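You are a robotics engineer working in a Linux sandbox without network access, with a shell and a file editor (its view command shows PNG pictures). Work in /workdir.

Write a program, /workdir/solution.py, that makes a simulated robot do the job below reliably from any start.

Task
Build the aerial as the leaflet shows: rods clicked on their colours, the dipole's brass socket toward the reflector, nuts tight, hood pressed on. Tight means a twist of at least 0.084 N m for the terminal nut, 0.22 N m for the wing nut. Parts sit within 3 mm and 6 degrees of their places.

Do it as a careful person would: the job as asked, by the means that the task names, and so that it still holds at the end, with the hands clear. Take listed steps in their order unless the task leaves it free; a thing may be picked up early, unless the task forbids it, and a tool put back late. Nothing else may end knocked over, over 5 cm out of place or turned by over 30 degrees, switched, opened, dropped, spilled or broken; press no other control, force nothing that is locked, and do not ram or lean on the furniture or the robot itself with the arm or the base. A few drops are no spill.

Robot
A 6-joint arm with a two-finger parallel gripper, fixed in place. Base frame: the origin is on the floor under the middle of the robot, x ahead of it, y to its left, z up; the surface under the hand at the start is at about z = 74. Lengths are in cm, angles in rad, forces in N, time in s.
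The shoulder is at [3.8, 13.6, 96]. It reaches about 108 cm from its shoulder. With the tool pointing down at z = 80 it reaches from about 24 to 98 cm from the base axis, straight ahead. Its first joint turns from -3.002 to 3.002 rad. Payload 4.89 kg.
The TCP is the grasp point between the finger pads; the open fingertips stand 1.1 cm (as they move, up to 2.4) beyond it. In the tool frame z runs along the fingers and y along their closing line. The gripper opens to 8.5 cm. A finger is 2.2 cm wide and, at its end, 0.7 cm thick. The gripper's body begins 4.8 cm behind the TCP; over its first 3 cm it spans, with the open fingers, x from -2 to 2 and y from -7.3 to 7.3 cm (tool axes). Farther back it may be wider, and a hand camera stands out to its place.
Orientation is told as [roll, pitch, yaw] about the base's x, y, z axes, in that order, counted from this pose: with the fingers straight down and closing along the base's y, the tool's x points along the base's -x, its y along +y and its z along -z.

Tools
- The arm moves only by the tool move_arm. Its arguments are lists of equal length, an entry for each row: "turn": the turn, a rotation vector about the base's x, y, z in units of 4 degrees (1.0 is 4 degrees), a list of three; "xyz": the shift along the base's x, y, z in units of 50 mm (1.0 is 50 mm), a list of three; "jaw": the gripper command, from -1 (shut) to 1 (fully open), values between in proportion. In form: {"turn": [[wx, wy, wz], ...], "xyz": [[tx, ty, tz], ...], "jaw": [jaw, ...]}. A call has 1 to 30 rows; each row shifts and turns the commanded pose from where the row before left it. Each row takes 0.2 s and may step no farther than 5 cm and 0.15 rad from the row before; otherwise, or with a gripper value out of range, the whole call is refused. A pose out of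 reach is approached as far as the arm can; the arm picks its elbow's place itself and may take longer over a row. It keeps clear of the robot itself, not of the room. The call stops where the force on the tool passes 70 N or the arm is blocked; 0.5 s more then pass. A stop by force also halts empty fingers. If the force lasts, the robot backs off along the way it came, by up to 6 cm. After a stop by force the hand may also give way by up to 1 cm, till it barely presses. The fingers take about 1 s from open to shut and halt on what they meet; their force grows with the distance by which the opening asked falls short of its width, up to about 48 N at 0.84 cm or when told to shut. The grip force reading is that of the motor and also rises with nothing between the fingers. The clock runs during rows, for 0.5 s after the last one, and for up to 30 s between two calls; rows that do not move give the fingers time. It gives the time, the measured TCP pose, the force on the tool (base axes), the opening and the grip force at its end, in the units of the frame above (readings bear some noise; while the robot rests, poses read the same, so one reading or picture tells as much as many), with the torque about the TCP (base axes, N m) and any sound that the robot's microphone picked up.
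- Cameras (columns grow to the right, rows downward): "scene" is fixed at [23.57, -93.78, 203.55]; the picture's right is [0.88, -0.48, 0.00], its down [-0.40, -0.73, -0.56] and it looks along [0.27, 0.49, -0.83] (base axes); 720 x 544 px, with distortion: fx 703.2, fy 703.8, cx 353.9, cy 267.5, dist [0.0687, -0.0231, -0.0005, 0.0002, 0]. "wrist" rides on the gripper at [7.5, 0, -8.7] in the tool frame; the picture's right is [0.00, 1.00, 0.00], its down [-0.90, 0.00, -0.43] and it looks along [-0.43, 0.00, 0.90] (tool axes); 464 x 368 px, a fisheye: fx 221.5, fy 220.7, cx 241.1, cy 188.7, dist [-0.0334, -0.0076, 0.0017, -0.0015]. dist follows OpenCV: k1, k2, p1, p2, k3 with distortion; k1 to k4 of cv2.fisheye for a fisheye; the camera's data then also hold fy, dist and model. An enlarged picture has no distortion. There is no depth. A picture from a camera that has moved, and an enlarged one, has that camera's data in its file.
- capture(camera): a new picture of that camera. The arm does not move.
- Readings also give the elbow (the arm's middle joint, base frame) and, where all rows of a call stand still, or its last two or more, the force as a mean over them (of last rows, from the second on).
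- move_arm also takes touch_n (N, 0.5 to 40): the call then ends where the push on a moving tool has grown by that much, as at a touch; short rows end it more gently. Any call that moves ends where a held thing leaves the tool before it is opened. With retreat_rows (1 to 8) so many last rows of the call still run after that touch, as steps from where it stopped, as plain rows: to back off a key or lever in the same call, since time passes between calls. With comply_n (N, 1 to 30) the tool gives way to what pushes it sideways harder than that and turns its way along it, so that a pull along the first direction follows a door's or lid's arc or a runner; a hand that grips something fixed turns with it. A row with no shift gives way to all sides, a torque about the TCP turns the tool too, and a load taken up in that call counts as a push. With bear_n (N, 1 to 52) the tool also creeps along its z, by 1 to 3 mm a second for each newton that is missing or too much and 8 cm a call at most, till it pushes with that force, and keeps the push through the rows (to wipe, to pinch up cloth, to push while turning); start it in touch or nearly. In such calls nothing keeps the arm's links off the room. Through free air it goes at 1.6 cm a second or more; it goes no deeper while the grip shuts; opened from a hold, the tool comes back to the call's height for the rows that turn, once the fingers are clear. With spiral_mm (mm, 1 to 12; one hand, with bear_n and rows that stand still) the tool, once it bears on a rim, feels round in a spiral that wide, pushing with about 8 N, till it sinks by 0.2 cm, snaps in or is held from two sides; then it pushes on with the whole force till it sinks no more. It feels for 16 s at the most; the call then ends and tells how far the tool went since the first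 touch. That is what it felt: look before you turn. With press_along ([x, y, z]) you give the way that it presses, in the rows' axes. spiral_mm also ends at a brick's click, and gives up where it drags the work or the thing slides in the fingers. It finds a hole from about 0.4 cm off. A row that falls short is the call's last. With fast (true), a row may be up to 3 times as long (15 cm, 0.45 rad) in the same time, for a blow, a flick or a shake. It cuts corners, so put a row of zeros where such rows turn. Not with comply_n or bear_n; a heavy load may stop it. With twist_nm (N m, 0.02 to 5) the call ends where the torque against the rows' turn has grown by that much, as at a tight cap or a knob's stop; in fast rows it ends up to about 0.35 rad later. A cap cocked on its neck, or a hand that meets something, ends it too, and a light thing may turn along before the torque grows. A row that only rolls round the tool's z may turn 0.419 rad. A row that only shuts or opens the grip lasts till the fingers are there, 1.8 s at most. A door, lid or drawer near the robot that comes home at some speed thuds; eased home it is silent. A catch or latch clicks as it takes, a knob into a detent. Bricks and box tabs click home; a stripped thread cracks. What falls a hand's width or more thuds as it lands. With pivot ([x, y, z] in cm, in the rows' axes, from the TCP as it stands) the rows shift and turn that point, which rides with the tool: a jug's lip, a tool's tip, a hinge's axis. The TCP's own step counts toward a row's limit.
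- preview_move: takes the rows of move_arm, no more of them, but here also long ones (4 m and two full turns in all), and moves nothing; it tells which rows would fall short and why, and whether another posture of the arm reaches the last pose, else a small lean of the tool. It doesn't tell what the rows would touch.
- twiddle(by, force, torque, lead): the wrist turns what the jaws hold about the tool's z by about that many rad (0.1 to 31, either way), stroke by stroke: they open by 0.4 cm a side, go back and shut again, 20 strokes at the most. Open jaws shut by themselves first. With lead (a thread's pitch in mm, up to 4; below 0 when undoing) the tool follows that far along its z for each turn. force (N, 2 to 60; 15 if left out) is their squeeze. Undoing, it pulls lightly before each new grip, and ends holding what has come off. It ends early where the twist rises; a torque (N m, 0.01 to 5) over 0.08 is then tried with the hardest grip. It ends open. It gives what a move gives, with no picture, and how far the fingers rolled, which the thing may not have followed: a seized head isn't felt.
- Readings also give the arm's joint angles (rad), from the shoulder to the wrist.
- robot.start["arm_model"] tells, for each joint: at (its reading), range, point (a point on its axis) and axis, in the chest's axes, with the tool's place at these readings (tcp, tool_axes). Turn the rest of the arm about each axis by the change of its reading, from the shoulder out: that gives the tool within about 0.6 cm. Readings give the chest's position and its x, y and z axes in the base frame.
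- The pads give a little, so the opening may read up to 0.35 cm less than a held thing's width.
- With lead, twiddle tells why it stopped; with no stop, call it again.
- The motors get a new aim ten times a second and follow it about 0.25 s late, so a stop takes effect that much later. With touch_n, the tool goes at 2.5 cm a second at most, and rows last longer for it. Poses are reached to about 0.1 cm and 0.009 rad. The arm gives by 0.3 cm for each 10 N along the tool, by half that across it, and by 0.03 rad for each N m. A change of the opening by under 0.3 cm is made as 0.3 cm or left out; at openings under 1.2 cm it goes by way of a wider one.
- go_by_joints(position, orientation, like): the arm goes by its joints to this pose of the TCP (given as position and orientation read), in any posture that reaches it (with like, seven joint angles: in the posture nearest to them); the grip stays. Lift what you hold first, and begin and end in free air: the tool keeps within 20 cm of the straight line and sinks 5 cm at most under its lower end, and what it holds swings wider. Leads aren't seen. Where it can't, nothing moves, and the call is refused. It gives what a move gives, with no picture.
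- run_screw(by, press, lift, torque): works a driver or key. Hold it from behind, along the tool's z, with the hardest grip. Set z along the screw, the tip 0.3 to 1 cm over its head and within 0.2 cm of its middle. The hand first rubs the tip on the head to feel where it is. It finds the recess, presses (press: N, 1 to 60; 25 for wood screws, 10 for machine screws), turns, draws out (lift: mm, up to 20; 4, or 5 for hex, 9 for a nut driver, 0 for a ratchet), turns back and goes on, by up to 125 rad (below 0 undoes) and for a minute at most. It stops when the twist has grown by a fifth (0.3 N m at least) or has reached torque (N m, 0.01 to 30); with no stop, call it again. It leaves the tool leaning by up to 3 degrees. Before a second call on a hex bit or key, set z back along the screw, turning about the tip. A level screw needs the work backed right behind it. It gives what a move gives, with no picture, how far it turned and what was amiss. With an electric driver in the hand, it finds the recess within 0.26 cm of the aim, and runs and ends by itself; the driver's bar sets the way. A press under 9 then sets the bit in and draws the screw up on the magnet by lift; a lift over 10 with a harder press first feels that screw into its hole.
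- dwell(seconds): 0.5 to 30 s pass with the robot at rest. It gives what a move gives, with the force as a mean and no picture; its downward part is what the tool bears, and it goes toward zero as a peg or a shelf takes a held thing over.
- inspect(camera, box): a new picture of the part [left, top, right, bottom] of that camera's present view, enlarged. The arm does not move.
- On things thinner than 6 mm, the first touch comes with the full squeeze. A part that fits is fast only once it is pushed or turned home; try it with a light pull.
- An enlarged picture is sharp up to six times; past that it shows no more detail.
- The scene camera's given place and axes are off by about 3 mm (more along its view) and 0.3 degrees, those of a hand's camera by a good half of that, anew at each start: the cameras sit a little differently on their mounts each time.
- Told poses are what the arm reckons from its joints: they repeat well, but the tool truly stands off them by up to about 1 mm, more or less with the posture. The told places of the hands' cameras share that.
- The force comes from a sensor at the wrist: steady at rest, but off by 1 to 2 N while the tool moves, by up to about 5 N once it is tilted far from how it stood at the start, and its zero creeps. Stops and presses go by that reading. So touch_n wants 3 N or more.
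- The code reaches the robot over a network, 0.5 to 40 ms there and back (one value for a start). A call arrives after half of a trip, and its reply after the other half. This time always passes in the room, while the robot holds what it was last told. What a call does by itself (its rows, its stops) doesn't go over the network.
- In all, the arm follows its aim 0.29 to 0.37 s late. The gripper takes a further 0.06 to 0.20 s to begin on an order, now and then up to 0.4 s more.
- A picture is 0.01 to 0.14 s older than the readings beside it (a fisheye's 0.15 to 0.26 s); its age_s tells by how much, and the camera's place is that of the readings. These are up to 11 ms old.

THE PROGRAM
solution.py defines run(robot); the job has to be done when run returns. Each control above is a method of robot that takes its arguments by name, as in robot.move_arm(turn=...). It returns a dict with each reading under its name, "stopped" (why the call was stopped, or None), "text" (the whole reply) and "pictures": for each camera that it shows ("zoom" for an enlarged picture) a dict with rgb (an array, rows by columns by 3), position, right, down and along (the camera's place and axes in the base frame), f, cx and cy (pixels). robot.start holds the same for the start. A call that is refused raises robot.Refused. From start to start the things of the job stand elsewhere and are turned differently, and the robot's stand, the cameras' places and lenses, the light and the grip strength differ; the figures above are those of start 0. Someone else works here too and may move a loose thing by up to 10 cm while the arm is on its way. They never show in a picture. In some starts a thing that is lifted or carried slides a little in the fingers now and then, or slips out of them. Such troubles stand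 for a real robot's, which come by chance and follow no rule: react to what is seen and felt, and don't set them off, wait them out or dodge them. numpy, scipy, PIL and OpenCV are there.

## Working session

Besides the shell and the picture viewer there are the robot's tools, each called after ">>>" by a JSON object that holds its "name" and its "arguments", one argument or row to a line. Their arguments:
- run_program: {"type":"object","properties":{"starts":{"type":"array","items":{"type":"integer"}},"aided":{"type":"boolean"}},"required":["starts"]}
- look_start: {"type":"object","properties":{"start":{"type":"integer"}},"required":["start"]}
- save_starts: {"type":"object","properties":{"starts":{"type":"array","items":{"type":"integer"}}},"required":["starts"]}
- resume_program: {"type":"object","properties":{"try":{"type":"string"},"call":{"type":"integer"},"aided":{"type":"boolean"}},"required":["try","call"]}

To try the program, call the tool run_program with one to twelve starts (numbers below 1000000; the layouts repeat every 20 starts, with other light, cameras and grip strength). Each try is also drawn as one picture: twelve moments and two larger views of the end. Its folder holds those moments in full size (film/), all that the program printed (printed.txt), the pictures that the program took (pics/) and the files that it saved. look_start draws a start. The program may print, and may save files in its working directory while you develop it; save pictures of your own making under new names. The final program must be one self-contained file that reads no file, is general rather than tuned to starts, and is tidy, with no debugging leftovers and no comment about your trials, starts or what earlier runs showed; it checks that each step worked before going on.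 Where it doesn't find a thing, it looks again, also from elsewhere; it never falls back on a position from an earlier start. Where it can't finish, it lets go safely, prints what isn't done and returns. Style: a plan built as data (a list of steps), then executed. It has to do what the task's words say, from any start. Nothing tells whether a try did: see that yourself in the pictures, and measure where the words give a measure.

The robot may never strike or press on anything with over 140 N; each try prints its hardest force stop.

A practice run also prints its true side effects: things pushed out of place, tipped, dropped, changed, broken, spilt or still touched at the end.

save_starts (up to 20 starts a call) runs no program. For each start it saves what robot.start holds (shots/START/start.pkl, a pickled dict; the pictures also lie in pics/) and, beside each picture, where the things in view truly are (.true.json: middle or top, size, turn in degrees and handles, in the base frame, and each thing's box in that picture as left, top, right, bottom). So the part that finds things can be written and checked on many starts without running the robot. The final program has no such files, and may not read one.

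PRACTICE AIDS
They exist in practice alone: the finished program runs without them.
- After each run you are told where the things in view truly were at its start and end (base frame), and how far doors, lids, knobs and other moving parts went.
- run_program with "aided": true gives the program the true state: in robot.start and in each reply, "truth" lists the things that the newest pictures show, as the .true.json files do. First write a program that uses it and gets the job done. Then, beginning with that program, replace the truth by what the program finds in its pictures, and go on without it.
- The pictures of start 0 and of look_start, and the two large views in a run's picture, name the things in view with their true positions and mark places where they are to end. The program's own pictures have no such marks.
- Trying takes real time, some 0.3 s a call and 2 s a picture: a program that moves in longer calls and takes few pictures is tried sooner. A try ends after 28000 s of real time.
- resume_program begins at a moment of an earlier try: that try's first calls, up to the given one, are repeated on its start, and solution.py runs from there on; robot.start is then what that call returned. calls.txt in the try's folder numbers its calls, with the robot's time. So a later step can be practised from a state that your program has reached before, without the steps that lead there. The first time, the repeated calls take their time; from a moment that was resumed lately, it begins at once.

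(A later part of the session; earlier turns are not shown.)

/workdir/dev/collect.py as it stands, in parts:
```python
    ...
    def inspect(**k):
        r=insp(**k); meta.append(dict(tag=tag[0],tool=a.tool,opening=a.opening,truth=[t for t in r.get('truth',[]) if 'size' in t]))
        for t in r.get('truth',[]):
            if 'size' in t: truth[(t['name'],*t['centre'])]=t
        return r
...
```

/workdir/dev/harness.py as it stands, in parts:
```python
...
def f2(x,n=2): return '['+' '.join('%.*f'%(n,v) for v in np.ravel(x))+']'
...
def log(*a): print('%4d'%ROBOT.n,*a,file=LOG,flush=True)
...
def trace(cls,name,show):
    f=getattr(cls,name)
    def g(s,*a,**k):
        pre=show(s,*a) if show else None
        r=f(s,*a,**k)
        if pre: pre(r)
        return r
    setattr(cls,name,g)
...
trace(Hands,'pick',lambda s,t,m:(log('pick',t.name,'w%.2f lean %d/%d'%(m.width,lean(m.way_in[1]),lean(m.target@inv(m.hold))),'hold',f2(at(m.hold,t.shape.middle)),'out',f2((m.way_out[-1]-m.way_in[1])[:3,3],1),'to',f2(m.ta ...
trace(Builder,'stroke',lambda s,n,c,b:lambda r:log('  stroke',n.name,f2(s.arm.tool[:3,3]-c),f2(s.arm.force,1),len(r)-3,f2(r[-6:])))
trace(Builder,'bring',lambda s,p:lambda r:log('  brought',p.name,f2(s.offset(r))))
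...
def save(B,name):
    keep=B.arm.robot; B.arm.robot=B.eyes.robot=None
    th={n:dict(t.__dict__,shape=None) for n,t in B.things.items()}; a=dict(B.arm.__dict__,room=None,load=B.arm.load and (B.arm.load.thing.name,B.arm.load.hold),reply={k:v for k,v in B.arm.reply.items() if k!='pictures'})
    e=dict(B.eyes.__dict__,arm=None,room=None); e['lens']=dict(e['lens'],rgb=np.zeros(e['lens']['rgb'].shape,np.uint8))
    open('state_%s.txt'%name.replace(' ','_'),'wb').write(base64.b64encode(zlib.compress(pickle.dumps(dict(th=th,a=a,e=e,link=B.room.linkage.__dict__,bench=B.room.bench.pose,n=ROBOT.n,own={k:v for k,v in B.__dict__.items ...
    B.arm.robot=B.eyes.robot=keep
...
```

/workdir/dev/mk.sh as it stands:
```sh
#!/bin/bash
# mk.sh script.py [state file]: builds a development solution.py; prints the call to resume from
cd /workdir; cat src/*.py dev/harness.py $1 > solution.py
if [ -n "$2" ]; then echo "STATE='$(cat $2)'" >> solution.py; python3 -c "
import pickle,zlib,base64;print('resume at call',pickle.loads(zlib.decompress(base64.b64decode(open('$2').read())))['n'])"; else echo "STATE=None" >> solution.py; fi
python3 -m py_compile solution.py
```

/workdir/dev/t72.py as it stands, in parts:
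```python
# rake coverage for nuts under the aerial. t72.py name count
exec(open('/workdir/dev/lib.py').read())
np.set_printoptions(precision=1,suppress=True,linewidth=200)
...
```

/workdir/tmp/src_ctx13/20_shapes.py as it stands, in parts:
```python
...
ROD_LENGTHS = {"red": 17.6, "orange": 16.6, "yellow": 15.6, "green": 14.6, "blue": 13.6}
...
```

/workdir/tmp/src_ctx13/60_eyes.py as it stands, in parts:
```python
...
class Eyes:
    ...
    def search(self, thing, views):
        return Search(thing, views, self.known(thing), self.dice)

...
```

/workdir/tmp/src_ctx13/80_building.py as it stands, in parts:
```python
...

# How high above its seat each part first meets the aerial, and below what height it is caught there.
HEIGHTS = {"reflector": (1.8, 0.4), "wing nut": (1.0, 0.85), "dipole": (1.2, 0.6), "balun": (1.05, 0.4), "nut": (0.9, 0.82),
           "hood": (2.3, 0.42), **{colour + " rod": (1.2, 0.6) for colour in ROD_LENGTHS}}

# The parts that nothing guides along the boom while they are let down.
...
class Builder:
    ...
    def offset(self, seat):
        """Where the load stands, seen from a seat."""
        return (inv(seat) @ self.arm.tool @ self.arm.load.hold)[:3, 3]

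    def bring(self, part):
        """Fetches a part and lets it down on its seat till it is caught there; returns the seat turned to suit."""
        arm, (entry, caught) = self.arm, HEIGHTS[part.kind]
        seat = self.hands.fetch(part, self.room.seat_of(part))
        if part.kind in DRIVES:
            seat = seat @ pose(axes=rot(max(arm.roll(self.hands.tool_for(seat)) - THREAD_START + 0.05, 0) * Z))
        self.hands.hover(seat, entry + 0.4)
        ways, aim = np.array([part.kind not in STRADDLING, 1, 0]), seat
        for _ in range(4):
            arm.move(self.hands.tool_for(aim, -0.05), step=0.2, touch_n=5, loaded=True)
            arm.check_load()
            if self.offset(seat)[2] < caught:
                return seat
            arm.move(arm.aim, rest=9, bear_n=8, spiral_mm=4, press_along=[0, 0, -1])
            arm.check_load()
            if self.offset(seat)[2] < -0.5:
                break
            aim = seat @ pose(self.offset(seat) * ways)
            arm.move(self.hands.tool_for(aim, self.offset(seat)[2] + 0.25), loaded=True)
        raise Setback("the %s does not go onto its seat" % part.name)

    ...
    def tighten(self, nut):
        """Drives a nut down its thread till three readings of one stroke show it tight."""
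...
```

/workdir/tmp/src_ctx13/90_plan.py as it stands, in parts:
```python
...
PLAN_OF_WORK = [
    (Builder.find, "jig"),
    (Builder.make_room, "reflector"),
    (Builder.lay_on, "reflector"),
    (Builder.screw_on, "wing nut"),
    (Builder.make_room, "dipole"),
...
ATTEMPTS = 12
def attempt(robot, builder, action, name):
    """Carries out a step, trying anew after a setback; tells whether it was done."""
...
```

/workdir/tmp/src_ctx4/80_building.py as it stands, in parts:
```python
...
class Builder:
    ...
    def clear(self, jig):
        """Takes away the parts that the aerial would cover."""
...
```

```bash
cd /workdir; cat src/30_arm.py; cat dev/mont.py; grep -n "def in_hand" -A32 src/60_eyes.py; grep -n "def still_there" -A22 src/60_eyes.py; python3 dev/z.py runs/071_start1029 4 0.7 147 148 157 162 168 169 171 172 174 175 178 183
```

```text
# ---------------------------------------------------------------- the arm

FULL_OPENING = 8.53


def fingertip(opening):
    """How far the fingertips stand beyond the TCP at an opening."""
    return np.sqrt(5.715 ** 2 - (opening / 2 - 0.52) ** 2) - 3.275


class Setback(Exception):
    """Something did not go as planned; the step may be tried anew."""


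class Arm:
    """Moves the tool and keeps track of its commanded pose (aim), its measured pose (tool) and its load."""

    def __init__(self, robot, room):
        self.robot, self.room = robot, room
        self.jaw, self.load, self.gripped, self.heard = 1.0, None, 0.0, ""
        self.note(robot.start)
        self.aim, self.trust = self.tool, 4

    def note(self, reply):
        self.reply = reply
        self.tool = pose(reply["position"], Rotation.from_euler("xyz", reply["orientation"]).as_matrix() @ TOOL_DOWN)
        self.opening = reply["opening"]
        self.force = np.array(reply["wrist_force"], float)
        self.torque = np.array(reply["moment"], float)
        self.heard += str(reply.get("heard", ""))

    def rows(self, poses):
        before = np.concatenate([self.aim[None], poses[:-1]])
        turns = rotvec(poses[:, :3, :3] @ np.swapaxes(before[:, :3, :3], 1, 2))
        return dict(turn=(turns / np.radians(4)).tolist(), xyz=((poses - before)[:, :3, 3] / 5).tolist(),
                    jaw=[self.jaw] * len(poses))

    def move(self, *goals, step=4.5, swing=0.14, rest=0, loaded=False, **options):
        """Goes through the goals in straight lines; tells whether it got to the last."""
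        poses = np.concatenate([line(a, b, step, swing) for a, b in zip((self.aim,) + goals, goals)]
                               + [goals[-1][None]] * rest)
        yields = "comply_n" in options or "bear_n" in options
        for first in range(0, len(poses), 30):
            part = poses[first:first + 30]
            self.note(self.robot.move_arm(**self.rows(part), **options))
            if "out of reach" in self.reply["text"]:
                self.back_off(np.concatenate([self.aim[None], part]))
                raise Setback("the arm does not reach there")
            if self.reply["stopped"]:
                self.halted(np.concatenate([self.aim[None], part]), yields)
                return False
            self.aim = part[-1]
        if yields:
            self.aim, self.trust = self.tool, 0
        elif not loaded:
            self.reckon()
        return True

    def travel(self, goal):
        """Goes to a pose by a free way, and comes to rest there."""
        for _ in range(3):
            width = self.opening if self.load else max(self.opening, self.asked())
            paths = (self.room.route(self.aim, goal, width, self.load, margin) for margin in (2.0, 0.9))
            path = next((path for path in paths if path is not None), None)
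            if path is None:
                self.move(self.room.roomier(self.aim, width, self.load), step=1.5, touch_n=10)
                raise Setback("there is no free way")
            arrived = self.move(*path, step=4.9, swing=0.149, rest=2)
            self.check_load()
            if arrived:
                return
            if not self.load:
                break
        raise Setback("the arm was stopped on its way")

    def check_load(self):
        """Makes sure that what was gripped is still between the fingers, and in the same way."""
        if self.load and (self.reply["stopped"] or self.opening < self.gripped - 0.2):
            self.dwell()
        if self.load and self.opening < self.gripped - 0.2:
            thing, self.gripped = self.load.thing, self.opening
            if self.opening > self.asked() + 0.25:
                raise Setback("the %s has turned in the fingers" % thing.name)
            thing.pose = self.load = None
            raise Setback("the %s slipped out of the fingers" % thing.name)

    def asked(self):
        """The opening that the fingers have been told to take."""
        return (self.jaw + 1) * FULL_OPENING / 2

    def back_off(self, path):
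        """Goes back a little along a path on which the arm has stuck, and shuns that pose from now on."""
        self.room.shunned.append(self.tool)
        self.aim, earlier = self.tool, path[max(stride(path, self.tool).argmin() - 2, 0)]
        self.note(self.robot.move_arm(**self.rows(np.concatenate([line(self.aim, earlier, 4.5, 0.14), earlier[None]]))))
        self.aim, self.trust = self.tool, 0

    def halted(self, path, yields):
        """After a stop the commanded pose lies on the path, as far along as the tool got."""
        fine = np.concatenate([path[:1]] + [line(a, b, 0.02, 0.004) for a, b in zip(path, path[1:])])
        off = np.linalg.norm((fine - self.tool)[:, :3] * [5, 5, 5, 1], axis=(1, 2))
        on_path = not yields and off.min() < 0.25
        self.aim, self.trust = (fine[off.argmin()], min(self.trust, 3)) if on_path else (self.tool, 0)

    def reckon(self):
        """In free air the tool stands at its aim on average, so each arrival corrects the aim a little."""
        distance, angle = gap(self.aim, self.tool)
        self.trust = 0 if distance > 0.25 or angle > 0.03 else self.trust
        share = max(1 / (self.trust + 1), 0.12)
        turn = rot(share * rotvec(self.tool[:3, :3] @ self.aim[:3, :3].T))
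        self.aim = pose((self.aim + share * (self.tool - self.aim))[:3, 3], turn @ self.aim[:3, :3])
        self.trust += 1

    def set_jaws(self, opening, rows=2):
        self.jaw = float(np.clip(2 * opening / FULL_OPENING - 1, -1, 1))
        self.move(self.aim, rest=rows - 1, loaded=True)
        return self.opening

    def spread(self):
        """Has the fingers open wide during the next move, after rising to where there is room for that."""
        lifts = shifted(self.aim, np.array([0, 2, 4, 7, 11])[:, None] * Z)
        roomy = np.argmax(self.room.hand_gap(lifts, FULL_OPENING) > 1.0) if self.jaw < 1 else 0
        if roomy:
            self.travel(lifts[roomy])
        self.jaw = 1.0

    def dwell(self, seconds=0.5):
        self.note(self.robot.dwell(seconds=seconds))

    def roll(self, tool=None):
        """The reading of the arm's last joint, as it is or at a tool pose."""
        return self.room.linkage.solve(self.aim if tool is None else tool)[0][5]

    def roll_by(self, angle, swing=0.41, **options):
        """Turns the tool about its own z, which drives a nut in if the angle is above zero."""
        return self.move(*(self.aim @ pose(axes=rot(share * angle * Z)) for share in (0.5, 1)), swing=swing, **options)


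import cv2,sys,numpy as np
def mont(files,cols,scale,out,labels=None):
    ims=[]
    for i,f in enumerate(files):
        im=cv2.imread(f) if isinstance(f,str) else f
        im=cv2.resize(im,None,fx=scale,fy=scale,interpolation=cv2.INTER_AREA if scale<1 else cv2.INTER_CUBIC)
        lab=labels[i] if labels else (f.split('/')[-3]+'/'+f.split('/')[-1] if isinstance(f,str) and f.count('/')>1 else str(i))
        cv2.putText(im,lab,(3,14),0,0.45,(0,255,255),1)
        ims.append(im)
    h=max(i.shape[0] for i in ims);w=max(i.shape[1] for i in ims)
    rows=(len(ims)+cols-1)//cols
    M=np.zeros((rows*h,cols*w,3),np.uint8)
    for i,im in enumerate(ims):
        M[i//cols*h:i//cols*h+im.shape[0],i%cols*w:i%cols*w+im.shape[1]]=im
    cv2.imwrite(out,M)
if __name__=='__main__':
    mont(sys.argv[4:],int(sys.argv[2]),float(sys.argv[3]),sys.argv[1])
306:    def in_hand(self, thing, hold):
307-        """How a thing sits in the fingers: as supposed but for a small sideways error, unless it has clearly slid."""
308-        tool, shape, known = self.arm.tool, thing.shape, self.known(thing)
309-        views = [self.view(self.focus(thing, tool @ hold), min(shape.radius + 1.5, 5))]
310-        near, share = fit_edges(shape, tool @ hold, views, known, PINCHED, 0.15, tool[:3, :3])
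311-        far, better = max((fit_edges(shape, tool @ hold, views, known, SLID, reach, tool[:3, :3]) for reach in (0.5, 1.2)),
312-                          key=lambda fit: fit[1])
313-        return inv(tool) @ (far if better > share + 0.22 else near)
314-
315-    def focus(self, thing, T):
316-        """The point of a thing's length that is nearest to the fingers."""
317-        along = at(inv(T), self.arm.tool[:3, 3])[1]
318-        return at(T, thing.shape.middle + Y * np.clip(along, *both(max(thing.shape.high[1] - 4, 0))))
319-
320-    @staticmethod
321-    def right_way_round(thing, T, search, views):
322-        """Tells apart the poses of a thing that have almost the same outline."""
323-        if thing.kind == "dipole":
324-            twins = np.array([T, T @ pose(axes=rot(np.pi * Z))])
325-            return twins[search.weigh(twins)[0].argmax()]
326-        if thing.kind in LEADS and LEADS[thing.kind](T, views) < 0:
327-            T = turned(T, np.pi * T[:3, 0], at(T, thing.shape.middle))
328-        if thing.kind == "nut":
329-            level = unit(np.cross(Z, T[:3, 2])) if abs(T[2, 2]) < 0.95 else T[:3, 1]
330-            return pose(T[:3, 3], np.c_[np.cross(level, T[:3, 2]), level, T[:3, 2]])
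331-        return T
298:    def still_there(self, thing):
299-        """Whether a picture of what lies before the fingers agrees with a thing's pose."""
300-        views = [self.view(self.focus(thing, thing.pose), min(thing.shape.radius + 1.5, 5))]
301-        T, edges = fit_edges(thing.shape, thing.pose, views, self.known(thing), NUDGED, 0.4, views[0].camera[:3, :3])
302-        quality, seen = self.search(thing, views).quality(T)
303-        moved = np.linalg.norm(at(T, thing.shape.middle) - thing.middle())
304-        return seen < 0.15 or (quality + edges > 0.2 and edges > 0.2 and moved < 0.35)
305-
306-    def in_hand(self, thing, hold):
307-        """How a thing sits in the fingers: as supposed but for a small sideways error, unless it has clearly slid."""
308-        tool, shape, known = self.arm.tool, thing.shape, self.known(thing)
309-        views = [self.view(self.focus(thing, tool @ hold), min(shape.radius + 1.5, 5))]
310-        near, share = fit_edges(shape, tool @ hold, views, known, PINCHED, 0.15, tool[:3, :3])
311-        far, better = max((fit_edges(shape, tool @ hold, views, known, SLID, reach, tool[:3, :3]) for reach in (0.5, 1.2)),
312-                          key=lambda fit: fit[1])
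313-        return inv(tool) @ (far if better > share + 0.22 else near)
314-
315-    def focus(self, thing, T):
316-        """The point of a thing's length that is nearest to the fingers."""
317-        along = at(inv(T), self.arm.tool[:3, 3])[1]
318-        return at(T, thing.shape.middle + Y * np.clip(along, *both(max(thing.shape.high[1] - 4, 0))))
319-
320-    @staticmethod
```

View /workdir/tmp/m1.png

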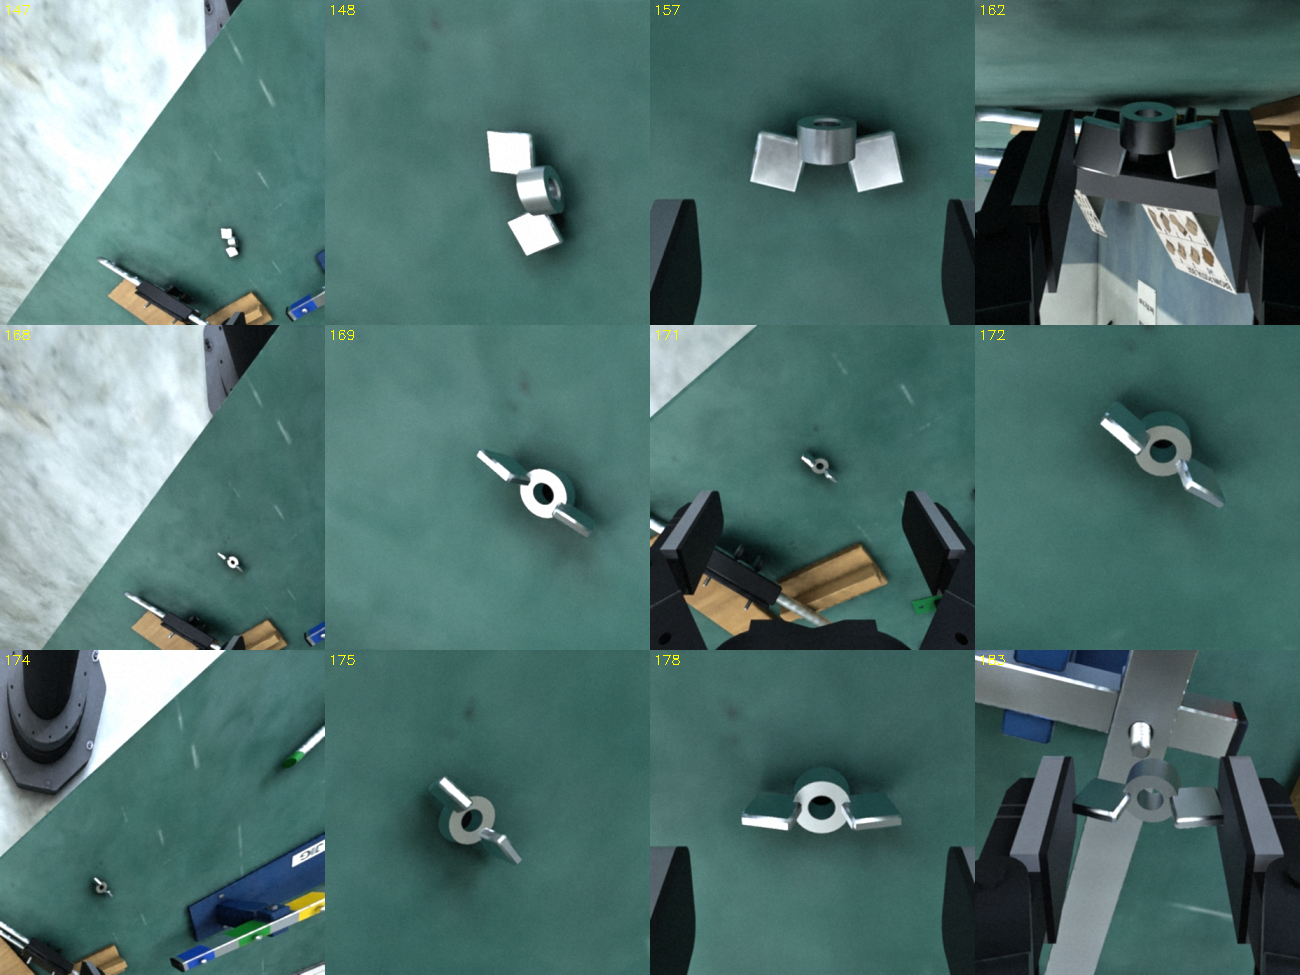

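```bash
cd /workdir; python3 - <<'P'
import cv2,numpy as np
r='runs/071_start1029/'
a=cv2.imread(r+'pics/208_zoom.png'); b=cv2.imread(r+'film/04_246s.png'); c=cv2.imread(r+'film/05_342s.png'); print(b.shape)
a=cv2.resize(a,(640,640),interpolation=cv2.INTER_CUBIC)
def crop(i):
    h,w=i.shape[:2]; x=i[int(.15*h):int(.5*h),int(.1*w):int(.1*w)+int(.35*h)]; return cv2.resize(x,(640,640),interpolation=cv2.INTER_CUBIC)
cv2.imwrite('tmp/m1.png',np.hstack([a,crop(b),crop(c)]))
P
cat runs/071_start1029/pics/208_zoom.json
```

```text
(400, 640, 3)
{"position": [59.0, 6.14, 94.78], "right": [-0.257, 0.9664, 0.0003], "down": [0.8747, 0.2325, 0.4254], "along": [0.411, 0.1095, -0.905], "f": 777.1, "cx": 243.1, "cy": 82.9, "age_s": 0.231}
```

View /workdir/tmp/m1.png

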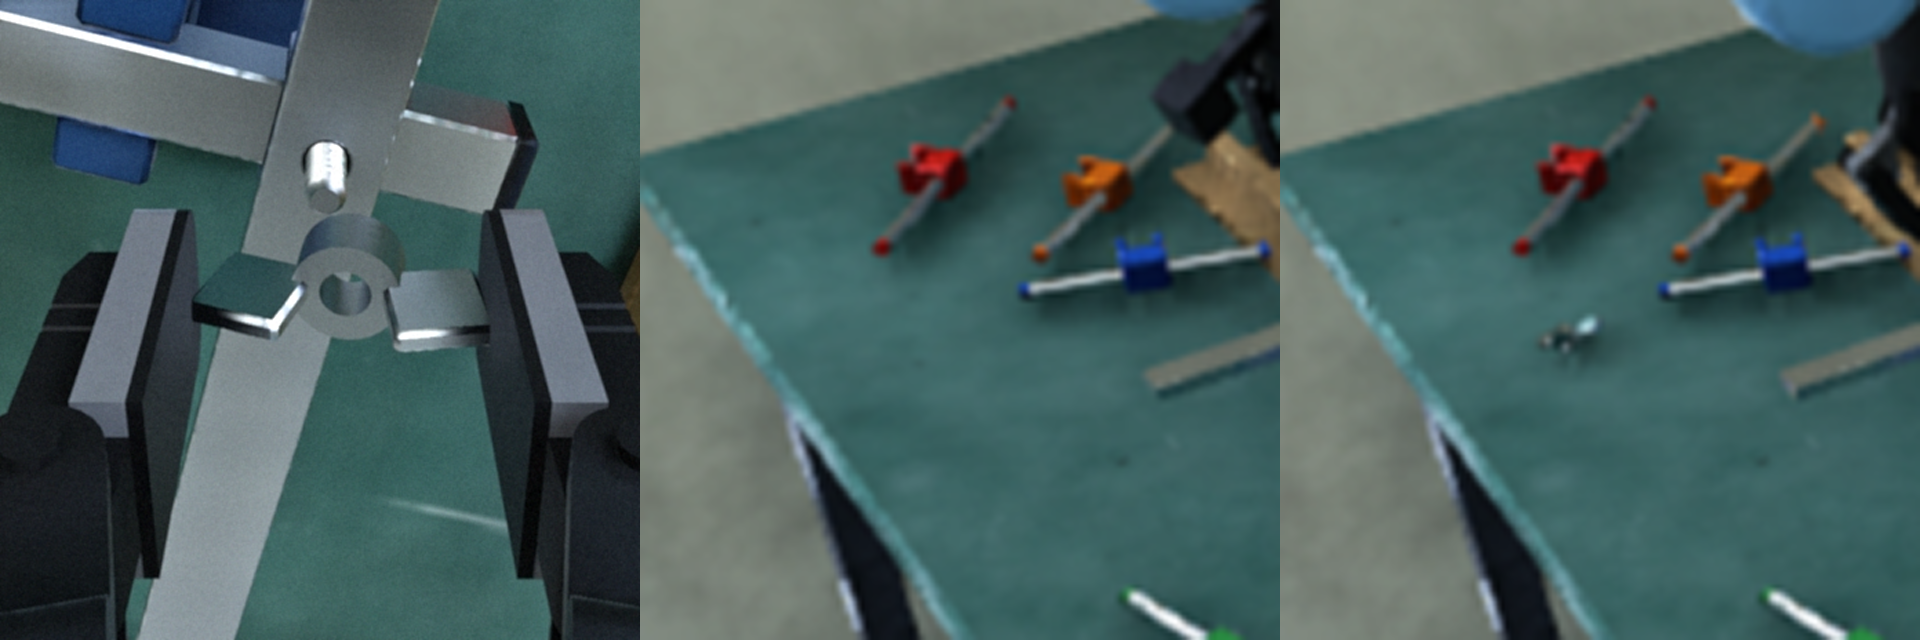

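```bash
cd /workdir; cat > dev/upto.py <<'P'
# the first steps only, with pictures of the nut after every part of the screwing
def script(B):
    global ATTEMPTS; ATTEMPTS=5
    for i,(action,name) in enumerate(PLAN_OF_WORK[:4]):
        if i<getattr(B,'step',0): continue
        ok=attempt(ROBOT,B,action,name); B.step=i+1; save(B,'%02d'%i); log('=== done',ok,action.__name__,name,'t',B.arm.reply.get('t'))
P
dev/mk.sh dev/upto.py
```

```text
(no output)
```

>>> {"name": "run_program", "arguments": {
  "starts": [1029],
  "aided": true
}}

```text
start 1029: the program ran to its end; ended at 395 s after 259 calls; force stops 0; side effects: none; picture: runs/072_start1029/film.png
truly, at the start (base frame, cm): reflector bar middle [72.1, -20.4, 75.0], turned 118.0 degrees; balun board middle [75.0, -32.6, 74.6], turned 165.0 degrees; wing nut middle [54.9, -32.7, 74.7], turned -27.0 degrees; folded dipole middle [56.7, -45.4, 76.4], turned 120.0 degrees; terminal nut middle [81.7, -37.5, 74.6], turned 139.0 degrees; terminal nut middle [68.7, -58.3, 74.6], turned -47.0 degrees; weather hood middle [73.9, -60.2, 75.4], turned 180.0 degrees; director rod middle [63.5, 11.0, 75.0], turned -84.0 degrees; director rod middle [63.2, 37.1, 75.0], turned -55.0 degrees; director rod middle [77.2, 25.3, 75.0], turned -18.0 degrees; director rod middle [71.8, -2.3, 75.0], turned 65.0 degrees; director rod middle [61.8, 27.3, 75.0], turned 162.0 degrees; short batten middle [64.8, -40.9, 75.2], turned -93.0 degrees; narrow board middle [63.3, -51.9, 74.4], turned -90.0 degrees
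truly, at the end (base frame, cm): reflector bar middle [66.3, 7.8, 79.8], turned 90.0 degrees; balun board middle [75.0, -32.6, 74.6], turned 165.0 degrees; wing nut middle [66.3, 7.8, 81.7], turned 82.0 degrees; folded dipole middle [56.7, -45.4, 76.4], turned 120.0 degrees; terminal nut middle [81.7, -37.5, 74.6], turned 139.0 degrees; terminal nut middle [68.7, -58.3, 74.6], turned -47.0 degrees; weather hood middle [73.9, -60.2, 75.4], turned 180.0 degrees; director rod middle [55.8, 44.0, 75.0], turned -45.0 degrees; director rod middle [63.2, 37.1, 75.0], turned -55.0 degrees; director rod middle [77.2, 25.3, 75.0], turned -18.0 degrees; director rod middle [50.0, -7.1, 75.0], turned 16.0 degrees; director rod middle [61.8, 27.3, 75.0], turned 162.0 degrees; long batten middle [70.6, 26.4, 75.2], turned -90.0 degrees; leaflet middle [97.2, -5.9, 87.3], turned -83.0 degrees
```

```bash
cd /workdir; cat > solution.py <<'P'
def run(robot):
    s=robot.start
    print({k:s[k] for k in ('t','position','orientation','wrist_force','moment','opening','grasp_force','stopped') if k in s}, s.get('heard'))
    print(s['text'][:700])
    robot.inspect(camera='wrist',box=[161,110,321,270])
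    robot.capture(camera='scene')
P
cp solution.py dev/peek.py; cut -c1-200 runs/072_start1029/log.txt | tail -32
```

```text
 138   gripped 1.8
 140   in_hand reflector near [0.05 0.05 0.00][0.0 -0.0 -0.0] 0.52 far [0.08 0.04 0.13][0.0 -0.8 0.0] 0.59 ERR [-0.07 0.11 0.13] tilt 0/1
 142     move_arm {'touch_n': 5} 12 p [68.83 7.83 82.28] F [-1.3 0.0 0.4] M [0.01 -0.08 -0.01] op 1.8 stopped in row 12: touch 
 143   brought reflector [0.01 -0.02 0.16]
 146 === done True lay_on reflector t 202.9
 155 study wing nut True [54.8 -32.6 74.7] tilt 89 lift 0.00 ERR [-0.07 0.09 -0.03] tilt 90/90
 155 pick wing nut w3.70 lean 9/51 hold [0.16 0.00 1.89] out [-0.0 -0.0 3.0] to [52.8 -33.6 74.3] tilt 28
 161   gripped 3.72
 163   in_hand wing nut near [0.04 -0.05 0.00][-0.0 -0.0 0.0] 0.23 far [-0.00 -0.04 0.10][-0.0 -3.7 -0.0] 0.27 ERR [-0.23 -0.05 -0.07] tilt 29/28
 165     move_arm {'touch_n': 3} 8 p [52.53 -32.62 76.30] F [-4.0 -1.3 1.4] M [0.07 -0.39 0.47] op 3.6  
 176 study wing nut True [53.1 -33.4 74.8] tilt 0 lift 0.00 ERR [-0.09 0.07 -0.06] tilt 0/0
 176 pick wing nut w3.70 lean 0/0 hold [-0.00 -0.00 2.10] out [-0.0 -0.0 3.0] to [66.3 7.9 80.8] tilt 0
 182   gripped 3.69
 184   in_hand wing nut near [-0.12 0.04 -0.00][-0.0 -0.0 0.0] 0.48 far [-0.20 0.04 0.09][-0.0 0.0 0.0] 0.56 ERR [0.00 0.10 -0.00] tilt 0/0
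 186     move_arm {'touch_n': 5} 8 p [66.12 7.71 84.37] F [0.3 0.0 0.3] M [-0.10 -0.07 0.02] op 3.69 stopped in row 7: touch 
 187   brought wing nut [-0.11 0.02 0.62]
 189     move_arm {'bear_n': 4} 16 p [66.36 7.93 84.32] F [6.0 2.8 3.2] M [-0.04 -0.06 0.04] op 3.69  
 198   stroke wing nut [-0.30 -0.09 -0.07] [-0.6 0.2 -1.0] 0 [0.00 0.00 0.00]
 203   stroke wing nut [0.05 0.03 -0.03] [-0.1 0.6 -0.9] 0 [0.00 0.00 0.00]
 208   stroke wing nut [0.05 -0.02 -0.01] [-0.5 0.8 -0.5] 0 [0.00 0.00 0.00]
 213   stroke wing nut [0.01 0.01 -0.05] [-0.2 0.6 -0.6] 0 [0.00 0.00 0.00]
 218   stroke wing nut [0.00 0.00 -0.06] [-0.4 0.1 -0.8] 0 [0.00 0.00 0.00]
 223   stroke wing nut [0.02 -0.03 -0.05] [-0.2 0.5 -0.8] 0 [0.00 0.00 0.00]
 228   stroke wing nut [0.07 -0.04 -0.03] [-0.2 0.6 -0.4] 0 [0.00 0.00 0.00]
 233   stroke wing nut [-0.04 0.00 -0.03] [-0.4 0.6 -0.8] 0 [0.00 0.00 0.00]
 238   stroke wing nut [-0.04 0.00 0.02] [-0.6 0.3 -0.5] 0 [0.00 0.00 0.00]
 243   stroke wing nut [-0.03 -0.01 0.01] [-0.4 0.5 -0.7] 0 [0.00 0.00 0.00]
 248   stroke wing nut [0.01 -0.02 0.01] [-0.8 0.6 -0.8] 0 [0.00 0.00 0.00]
 252     move_arm {'twist_nm': 0.23099999999999998} 10 p [66.29 7.85 83.58] F [-1.4 1.5 -0.4] M [-0.11 -0.07 0.13] op 1.59 stopped in row 10: the torque grew by the amount asked 
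 255     move_arm {} 2 p [66.32 7.85 83.59] F [-0.5 0.8 -0.6] M [-0.11 -0.06 -0.01] op 1.93 stopped in row 2: the held thing left the tool 
 258   stroke wing nut [-0.04 -0.06 -0.01] [-0.5 0.7 -0.4] 5 [0.00 0.01 0.19 0.38 0.47 0.60]
 259 === done True screw_on wing nut t 394.7
```

>>> {"name": "resume_program", "arguments": {
  "try": "071_start1029",
  "call": 187
}}

```text
start 1029: the program ran to its end; ended at 258 s after 2 calls; force stops 0; side effects: wj wing nut is still touched; picture: runs/073_start1029/film.png
truly, at the start (base frame, cm): reflector bar middle [72.1, -20.4, 75.0], turned 118.0 degrees; balun board middle [75.0, -32.6, 74.6], turned 165.0 degrees; wing nut middle [54.9, -32.7, 74.7], turned -27.0 degrees; folded dipole middle [56.7, -45.4, 76.4], turned 120.0 degrees; terminal nut middle [81.7, -37.5, 74.6], turned 139.0 degrees; terminal nut middle [68.7, -58.3, 74.6], turned -47.0 degrees; weather hood middle [73.9, -60.2, 75.4], turned 180.0 degrees; director rod middle [63.5, 11.0, 75.0], turned -84.0 degrees; director rod middle [63.2, 37.1, 75.0], turned -55.0 degrees; director rod middle [77.2, 25.3, 75.0], turned -18.0 degrees; director rod middle [71.8, -2.3, 75.0], turned 65.0 degrees; director rod middle [61.8, 27.3, 75.0], turned 162.0 degrees; short batten middle [64.8, -40.9, 75.2], turned -93.0 degrees; narrow board middle [63.3, -51.9, 74.4], turned -90.0 degrees
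truly, at the end (base frame, cm): reflector bar middle [66.3, 7.8, 79.8], turned 90.0 degrees; balun board middle [75.0, -32.6, 74.6], turned 165.0 degrees; wing nut middle [65.7, 8.4, 81.8], turned 105.0 degrees; folded dipole middle [56.7, -45.4, 76.4], turned 120.0 degrees; terminal nut middle [81.7, -37.5, 74.6], turned 139.0 degrees; terminal nut middle [68.7, -58.3, 74.6], turned -47.0 degrees; weather hood middle [73.9, -60.2, 75.4], turned 180.0 degrees; director rod middle [55.9, 44.0, 75.0], turned -45.0 degrees; director rod middle [63.2, 37.1, 75.0], turned -55.0 degrees; director rod middle [77.2, 25.3, 75.0], turned -18.0 degrees; director rod middle [49.9, -7.1, 75.0], turned 16.0 degrees; director rod middle [61.8, 27.3, 75.0], turned 162.0 degrees; long batten middle [70.6, 26.4, 75.2], turned -90.0 degrees; leaflet middle [97.2, -5.9, 87.3], turned -83.0 degrees
{'t': 258.3, 'position': [65.6, 8.29, 83.57], 'orientation': [-0.005, 0.012, 0.258], 'wrist_force': [-0.6, 0.4, 0.4], 'moment': [-0.09, -0.05, 0.01], 'opening': 3.6, 'grasp_force': 38.9, 'stopped': 'stopped in row 10: it sank and bears again, or is held from two sides; the commanded pose is now the measured one'} None
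t: 258.3
position: [65.6, 8.29, 83.57]
orientation: [-0.005, 0.012, 0.258]
wrist_force: [-0.6, 0.4, 0.4]
mean force: [-0.72, -0.56, 6.66]
moment: [-0.09, -0.05, 0.01]
opening: 3.6
grasp_force: 38.9
joint angles: [-0.082, 0.476, 0.0, 1.815, 2.283, 1.581, -0.34]
elbow: [25.48, -0.88, 133.8]
joints allow a turn about the tool's z of: [3.316, -2.618]
the tool went since the first touch: [-0.55, 0.3, -1.3]
chest position: [0.0, -0.02, 96.01]
chest axes: [[1.0, 0.0, 0.0], [0.0, 1.0, 0.0], [0.0, 0.0, 1.0]]
stopped in row 10: it sank and bears again, or is held from two sides; the commanded pose is now the measured one
```

>>> {"name": "resume_program", "arguments": {
  "try": "071_start1029",
  "call": 193
}}

```text
start 1029: the program ran to its end; ended at 268 s after 2 calls; force stops 0; side effects: wj wing nut is still touched; picture: runs/074_start1029/film.png
truly, at the start (base frame, cm): reflector bar middle [72.1, -20.4, 75.0], turned 118.0 degrees; balun board middle [75.0, -32.6, 74.6], turned 165.0 degrees; wing nut middle [54.9, -32.7, 74.7], turned -27.0 degrees; folded dipole middle [56.7, -45.4, 76.4], turned 120.0 degrees; terminal nut middle [81.7, -37.5, 74.6], turned 139.0 degrees; terminal nut middle [68.7, -58.3, 74.6], turned -47.0 degrees; weather hood middle [73.9, -60.2, 75.4], turned 180.0 degrees; director rod middle [63.5, 11.0, 75.0], turned -84.0 degrees; director rod middle [63.2, 37.1, 75.0], turned -55.0 degrees; director rod middle [77.2, 25.3, 75.0], turned -18.0 degrees; director rod middle [71.8, -2.3, 75.0], turned 65.0 degrees; director rod middle [61.8, 27.3, 75.0], turned 162.0 degrees; short batten middle [64.8, -40.9, 75.2], turned -93.0 degrees; narrow board middle [63.3, -51.9, 74.4], turned -90.0 degrees
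truly, at the end (base frame, cm): reflector bar middle [66.3, 7.9, 79.8], turned 90.0 degrees; balun board middle [75.0, -32.6, 74.6], turned 165.0 degrees; wing nut middle [65.7, 8.6, 81.9], turned -21.0 degrees; folded dipole middle [56.7, -45.4, 76.4], turned 120.0 degrees; terminal nut middle [81.7, -37.5, 74.6], turned 139.0 degrees; terminal nut middle [68.7, -58.3, 74.6], turned -47.0 degrees; weather hood middle [73.9, -60.2, 75.4], turned 180.0 degrees; director rod middle [55.9, 44.0, 75.0], turned -45.0 degrees; director rod middle [63.2, 37.1, 75.0], turned -55.0 degrees; director rod middle [77.2, 25.3, 75.0], turned -18.0 degrees; director rod middle [49.9, -7.1, 75.0], turned 16.0 degrees; director rod middle [61.8, 27.3, 75.0], turned 162.0 degrees; long batten middle [70.6, 26.4, 75.2], turned -90.0 degrees; leaflet middle [97.2, -5.9, 87.3], turned -83.0 degrees
{'t': 267.6, 'position': [65.63, 8.63, 83.65], 'orientation': [-0.012, 0.007, -1.937], 'wrist_force': [0.1, 9.9, -3.6], 'moment': [0.15, -0.09, 0.06], 'opening': 3.6, 'grasp_force': 38.6, 'stopped': None} None
t: 267.6
position: [65.63, 8.63, 83.65]
orientation: [-0.012, 0.007, -1.937]
wrist_force: [0.1, 9.9, -3.6]
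moment: [0.15, -0.09, 0.06]
opening: 3.6
grasp_force: 38.6
joint angles: [-0.086, 0.475, 0.0, 1.815, 2.281, 1.56, 1.852]
elbow: [25.41, -1.01, 133.8]
joints allow a turn about the tool's z of: [1.047, -4.887]
chest position: [0.01, 0.0, 96.01]
chest axes: [[1.0, 0.0, -0.0001], [0.0, 1.0, -0.0002], [0.0001, 0.0002, 1.0]]
```

>>> {"name": "resume_program", "arguments": {
  "try": "071_start1029",
  "call": 210
}}

```text
start 1029: the program ran to its end; ended at 300 s after 2 calls; force stops 0; side effects: none; picture: runs/075_start1029/film.png
truly, at the start (base frame, cm): reflector bar middle [72.1, -20.4, 75.0], turned 118.0 degrees; balun board middle [75.0, -32.6, 74.6], turned 165.0 degrees; wing nut middle [54.9, -32.7, 74.7], turned -27.0 degrees; folded dipole middle [56.7, -45.4, 76.4], turned 120.0 degrees; terminal nut middle [81.7, -37.5, 74.6], turned 139.0 degrees; terminal nut middle [68.7, -58.3, 74.6], turned -47.0 degrees; weather hood middle [73.9, -60.2, 75.4], turned 180.0 degrees; director rod middle [63.5, 11.0, 75.0], turned -84.0 degrees; director rod middle [63.2, 37.1, 75.0], turned -55.0 degrees; director rod middle [77.2, 25.3, 75.0], turned -18.0 degrees; director rod middle [71.8, -2.3, 75.0], turned 65.0 degrees; director rod middle [61.8, 27.3, 75.0], turned 162.0 degrees; short batten middle [64.8, -40.9, 75.2], turned -93.0 degrees; narrow board middle [63.3, -51.9, 74.4], turned -90.0 degrees
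truly, at the end (base frame, cm): reflector bar middle [66.3, 7.9, 79.8], turned 90.0 degrees; balun board middle [75.0, -32.6, 74.6], turned 165.0 degrees; wing nut middle [49.5, 27.7, 74.7], turned -31.0 degrees; folded dipole middle [56.7, -45.4, 76.4], turned 120.0 degrees; terminal nut middle [81.7, -37.5, 74.6], turned 139.0 degrees; terminal nut middle [68.7, -58.3, 74.6], turned -47.0 degrees; weather hood middle [73.9, -60.2, 75.4], turned 180.0 degrees; director rod middle [55.9, 44.0, 75.0], turned -45.0 degrees; director rod middle [63.2, 37.1, 75.0], turned -55.0 degrees; director rod middle [77.2, 25.3, 75.0], turned -18.0 degrees; director rod middle [49.9, -7.1, 75.0], turned 16.0 degrees; director rod middle [61.8, 27.3, 75.0], turned 162.0 degrees; long batten middle [70.6, 26.4, 75.2], turned -90.0 degrees; leaflet middle [97.2, -5.9, 87.3], turned -83.0 degrees
{'t': 299.6, 'position': [66.04, 8.82, 83.69], 'orientation': [0.009, 0.007, -1.976], 'wrist_force': [12.6, 4.8, -2.7], 'moment': [0.06, -0.34, 0.18], 'opening': 1.8, 'grasp_force': 4.9, 'stopped': None} None
t: 299.6
position: [66.04, 8.82, 83.69]
orientation: [0.009, 0.007, -1.976]
wrist_force: [12.6, 4.8, -2.7]
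moment: [0.06, -0.34, 0.18]
opening: 1.8
grasp_force: 4.9
joint angles: [-0.079, 0.476, 0.0, 1.817, 2.304, 1.567, 1.897]
elbow: [25.51, -0.81, 133.8]
joints allow a turn about the tool's z of: [1.047, -4.887]
chest position: [0.03, -0.01, 96.01]
chest axes: [[1.0, 0.0, -0.0003], [0.0, 1.0, -0.0001], [0.0003, 0.0001, 1.0]]
```

>>> {"name": "resume_program", "arguments": {
  "try": "071_start1029",
  "call": 322
}}

```text
start 1029: the program ran to its end; ended at 458 s after 2 calls; force stops 0; side effects: none; picture: runs/076_start1029/film.png
truly, at the start (base frame, cm): reflector bar middle [72.1, -20.4, 75.0], turned 118.0 degrees; balun board middle [75.0, -32.6, 74.6], turned 165.0 degrees; wing nut middle [54.9, -32.7, 74.7], turned -27.0 degrees; folded dipole middle [56.7, -45.4, 76.4], turned 120.0 degrees; terminal nut middle [81.7, -37.5, 74.6], turned 139.0 degrees; terminal nut middle [68.7, -58.3, 74.6], turned -47.0 degrees; weather hood middle [73.9, -60.2, 75.4], turned 180.0 degrees; director rod middle [63.5, 11.0, 75.0], turned -84.0 degrees; director rod middle [63.2, 37.1, 75.0], turned -55.0 degrees; director rod middle [77.2, 25.3, 75.0], turned -18.0 degrees; director rod middle [71.8, -2.3, 75.0], turned 65.0 degrees; director rod middle [61.8, 27.3, 75.0], turned 162.0 degrees; short batten middle [64.8, -40.9, 75.2], turned -93.0 degrees; narrow board middle [63.3, -51.9, 74.4], turned -90.0 degrees
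truly, at the end (base frame, cm): reflector bar middle [66.3, 7.9, 79.8], turned 90.0 degrees; balun board middle [75.0, -32.6, 74.6], turned 165.0 degrees; wing nut middle [49.5, 27.7, 74.7], turned -31.0 degrees; folded dipole middle [56.7, -45.4, 76.4], turned 120.0 degrees; terminal nut middle [81.7, -37.5, 74.6], turned 139.0 degrees; terminal nut middle [68.7, -58.3, 74.6], turned -47.0 degrees; weather hood middle [73.9, -60.2, 75.4], turned 180.0 degrees; director rod middle [55.9, 44.0, 75.0], turned -45.0 degrees; director rod middle [63.2, 37.1, 75.0], turned -55.0 degrees; director rod middle [77.2, 25.3, 75.0], turned -18.0 degrees; director rod middle [49.9, -7.1, 75.0], turned 16.0 degrees; director rod middle [61.8, 27.3, 75.0], turned 162.0 degrees; long batten middle [70.6, 26.4, 75.2], turned -90.0 degrees; leaflet middle [97.2, -5.9, 87.3], turned -83.0 degrees
{'t': 458.1, 'position': [66.55, 9.18, 83.69], 'orientation': [0.03, 0.074, -2.353], 'wrist_force': [30.8, 12.8, -4.6], 'moment': [0.18, -0.64, 0.41], 'opening': 1.84, 'grasp_force': 6.4, 'stopped': None} None
t: 458.1
position: [66.55, 9.18, 83.69]
orientation: [0.03, 0.074, -2.353]
wrist_force: [30.8, 12.8, -4.6]
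moment: [0.18, -0.64, 0.41]
opening: 1.84
grasp_force: 6.4
joint angles: [-0.086, 0.468, 0.0, 1.854, 2.391, 1.534, 2.271]
elbow: [25.11, -0.91, 133.9]
joints allow a turn about the tool's z of: [0.698, -5.236]
chest position: [0.05, 0.05, 96.0]
chest axes: [[1.0, 0.0, -0.0008], [0.0, 1.0, -0.0003], [0.0008, 0.0003, 1.0]]
```

```bash
cd /workdir
cat > dev/t75.py <<'P'
import glob,re,numpy as np,collections
B=collections.defaultdict(list); S=collections.defaultdict(list); SP=collections.defaultdict(list); T=collections.defaultdict(list)
for f in sorted(glob.glob('/workdir/runs/0[5-7]*/log.txt')):
    L=open(f).read().split('\n'); last=None; cnt=0; spir=0
    for i,l in enumerate(L):
        if 'spiral_mm' in l: spir+=1
        if 'pick ' in l: spir=0
        m=re.search(r'brought (.*) \[(.*)\]',l)
        if m:
            k=m[1].replace('first ','').replace('second ',''); k='rod' if k.endswith('rod') else k
            B[k].append([*map(float,m[2].split()),spir]); cnt=0
        m=re.search(r'stroke (.*?) \[(.*?)\] \[(.*?)\] (\d+) \[(.*)\]',l)
        if m:
            k=m[1].replace('first ','').replace('second ',''); cnt+=1
            last=(k,cnt,int(m[4]),f.split('/')[-2]); S[k].append([*map(float,m[2].split()),*map(float,m[3].split()),cnt])
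        if '=== done True screw_on' in l and last: T[last[0]].append(last[1:]); last=None
        m=re.search(r"\{'bear_n': 4\}.*F \[(.*?)\]",l)
        if m: SP['bear'].append(list(map(float,m[1].split())))
        m=re.search(r"twist_nm': (0\.\d\d).*F \[(.*?)\]",l)
        if m: SP[m[1]].append(list(map(float,m[2].split())))
np.set_printoptions(precision=2,suppress=True,linewidth=170)
for k,v in B.items():
    v=np.array(v); r=np.hypot(v[:,0],v[:,1]); print(k,len(v),'spiral share %.2f'%(v[:,3]>0).mean(),'lateral',np.percentile(r,[50,90,99,100]),'|y|',np.abs(v[:,1]).max(),'z',np.percentile(v[:,2],[0,1,10,50,90,100]))
for k,v in S.items():
    v=np.array(v); print(k,'stroke off',np.percentile(np.hypot(v[:,0],v[:,1]),[50,99,100]))
for k,v in T.items(): print(k,'strokes',sorted(collections.Counter(x[0] for x in v).items()),'steps',sorted(collections.Counter(x[1] for x in v).items()))
for k,v in SP.items():
    v=np.array(v); print(k,len(v),'side force',np.percentile(np.hypot(v[:,0],v[:,1]),[50,90,99,100]))
P
timeout 100 python3 dev/t75.py
```

```text
reflector 38 spiral share 0.24 lateral [0.05 0.17 0.39 0.45] |y| 0.45 z [-0.14 -0.13 -0.05  0.01  0.09  0.39]
wing nut 36 spiral share 0.25 lateral [0.05 0.14 0.3  0.31] |y| 0.19 z [0.32 0.37 0.58 0.62 0.65 0.7 ]
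dipole 28 spiral share 0.21 lateral [0.06 0.14 0.3  0.35] |y| 0.32 z [0.09 0.09 0.1  0.15 0.34 0.47]
balun 27 spiral share 0.11 lateral [0.03 0.09 0.26 0.29] |y| 0.29 z [0.08 0.08 0.09 0.12 0.17 0.2 ]
nut 54 spiral share 0.13 lateral [0.04 0.09 0.14 0.14] |y| 0.11 z [0.46 0.47 0.51 0.55 0.58 0.82]
hood 21 spiral share 0.05 lateral [0.03 0.06 0.08 0.09] |y| 0.06 z [0.11 0.11 0.13 0.16 0.37 0.4 ]
rod 105 spiral share 0.14 lateral [0.04 0.09 0.12 0.15] |y| 0.11 z [0.09 0.1  0.12 0.16 0.43 0.52]
wing nut stroke off [0.04 0.3  0.51]
nut stroke off [0.04 0.19 0.22]
wing nut strokes [(12, 22), (13, 7)] steps [(3, 3), (4, 5), (5, 12), (6, 7), (7, 2)]
nut strokes [(9, 53)] steps [(3, 30), (4, 6), (5, 1), (6, 2), (7, 8), (8, 5), (10, 1)]
bear 85 side force [ 3.44  6.82 11.44 11.79]
0.23 30 side force [0.61 1.82 2.3  2.4 ]
0.07 55 side force [0.91 1.74 2.18 2.2 ]
```

```bash
cd /workdir; cat dev/ed.py; cat > tmp/e1.py <<'P'
import sys; sys.path.insert(0,'/workdir/dev'); from ed import *
F='src/80_building.py'
s=open(F).read()
def rep(a,b):
    global s
    assert s.count(a)==1,a
    s=s.replace(a,b)
rep('''# How high above its seat each part first meets the aerial, and below what height it is caught there.
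HEIGHTS = {"reflector": (1.8, 0.4), "wing nut": (1.0, 0.85), "dipole": (1.2, 0.6), "balun": (1.05, 0.4), "nut": (0.9, 0.82),
           "hood": (2.3, 0.42), **{colour + " rod": (1.2, 0.6) for colour in ROD_LENGTHS}}
''','''# How high above its seat each part first meets the aerial, below what height it is caught there, and below what height it has
# gone down beside it. A part that is farther aside than ASTRAY has missed its seat, too.
HEIGHTS = {"reflector": (1.8, 0.4, -0.5), "wing nut": (1.0, 0.85, 0.2), "dipole": (1.2, 0.6, -0.5), "balun": (1.05, 0.4, -0.5),
           "nut": (0.9, 0.82, 0.2), "hood": (2.3, 0.42, -0.5), **{colour + " rod": (1.2, 0.6, -0.5) for colour in ROD_LENGTHS}}
ASTRAY = 0.6
''')
rep('''        arm, (entry, caught) = self.arm, HEIGHTS[part.kind]
''','''        arm, (entry, caught, missed) = self.arm, HEIGHTS[part.kind]
''')
rep('''            if self.offset(seat)[2] < caught:
                return seat
''','''            *aside, height = self.offset(seat)
            if height < missed or np.hypot(*aside) > ASTRAY:
                break
            if height < caught:
                return seat
''')
rep('''            if self.offset(seat)[2] < -0.5:
''','''            if self.offset(seat)[2] < missed:
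''')
open(F,'w').write(s)
s=open('dev/harness.py').read()
rep("""trace(Builder,'stroke',lambda s,n,c,b:lambda r:log('  stroke',n.name,f2(s.arm.tool[:3,3]-c),f2(s.arm.force,1),len(r)-3,f2(r[-6:])))""",
"""SIDE=[]
trace(Arm,'note',lambda s,r:lambda _:SIDE.append(np.hypot(*s.force[:2])))
trace(Builder,'stroke',lambda s,n,c,b:(SIDE.clear(),lambda r:log('  stroke',n.name,f2(s.arm.tool[:3,3]-c),f2(s.arm.force,1),len(r)-3,f2(r[-6:]),'side',f2(SIDE[-9:],0)))[1])""")
open('dev/harness.py','w').write(s)
P
python3 tmp/e1.py; sed -n 1,60p dev/drop.py; cat dev/step.py
```

```text
import glob
def sub(old,new,count=1):
    hits=[f for f in sorted(glob.glob('/workdir/src/*.py')) if old in open(f).read()]
    assert len(hits)==1,(hits,old)
    s=open(hits[0]).read(); assert s.count(old)==count,(s.count(old),old)
    open(hits[0],'w').write(s.replace(old,new))
def between(start,end,new):
    hits=[f for f in sorted(glob.glob('/workdir/src/*.py')) if start in open(f).read()]
    assert len(hits)==1,(hits,start)
    s=open(hits[0]).read(); i=s.index(start); j=len(s) if end is None else s.index(end,i+1)
    open(hits[0],'w').write(s[:i]+new+s[j:])
DICE=np.random.default_rng(); DROPPED=[]
_rows=Arm.rows
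def rows(s,poses):
    r=_rows(s,poses); n=len(poses)
    if s.load and getattr(s,'travelling',False) and n>9 and s.load.thing.name not in DROPPED and DICE.random()<(.3 if 'rod' in s.load.thing.name else .7):
        i=DICE.integers(0,n-7); DROPPED.append(s.load.thing.name); say('DROPPING',s.load.thing.name,'near',f2(poses[i+2][:3,3],0),'lean %d'%lean(poses[i+2]))
        for j in range(i,i+4): r['jaw'][j]=min(s.jaw+.6,1)
        s.late=True
    return r
Arm.rows=rows
_travel=Arm.travel
def travel(s,g):
    s.travelling=True
    try: return _travel(s,g)
    finally: s.travelling=False
Arm.travel=travel
def script(B):
    t0=time.process_time()
    for i,(action,name) in enumerate(PLAN_OF_WORK):
        if i<getattr(B,'step',0): continue
        ok=attempt(ROBOT,B,action,name); B.step=i+1; save(B,'%02d'%i); log('=== done',ok,action.__name__,name,'t',B.arm.reply.get('t'),'cpu %d'%(time.process_time()-t0))
        if not ok: say('FAILED',action.__name__,name); return
    say('BUILT')
# the pending step in full
def script(B):
    action,name=PLAN_OF_WORK[B.step]; global ATTEMPTS; ATTEMPTS=5
    say('RESULT',attempt(ROBOT,B,action,name),name)
```

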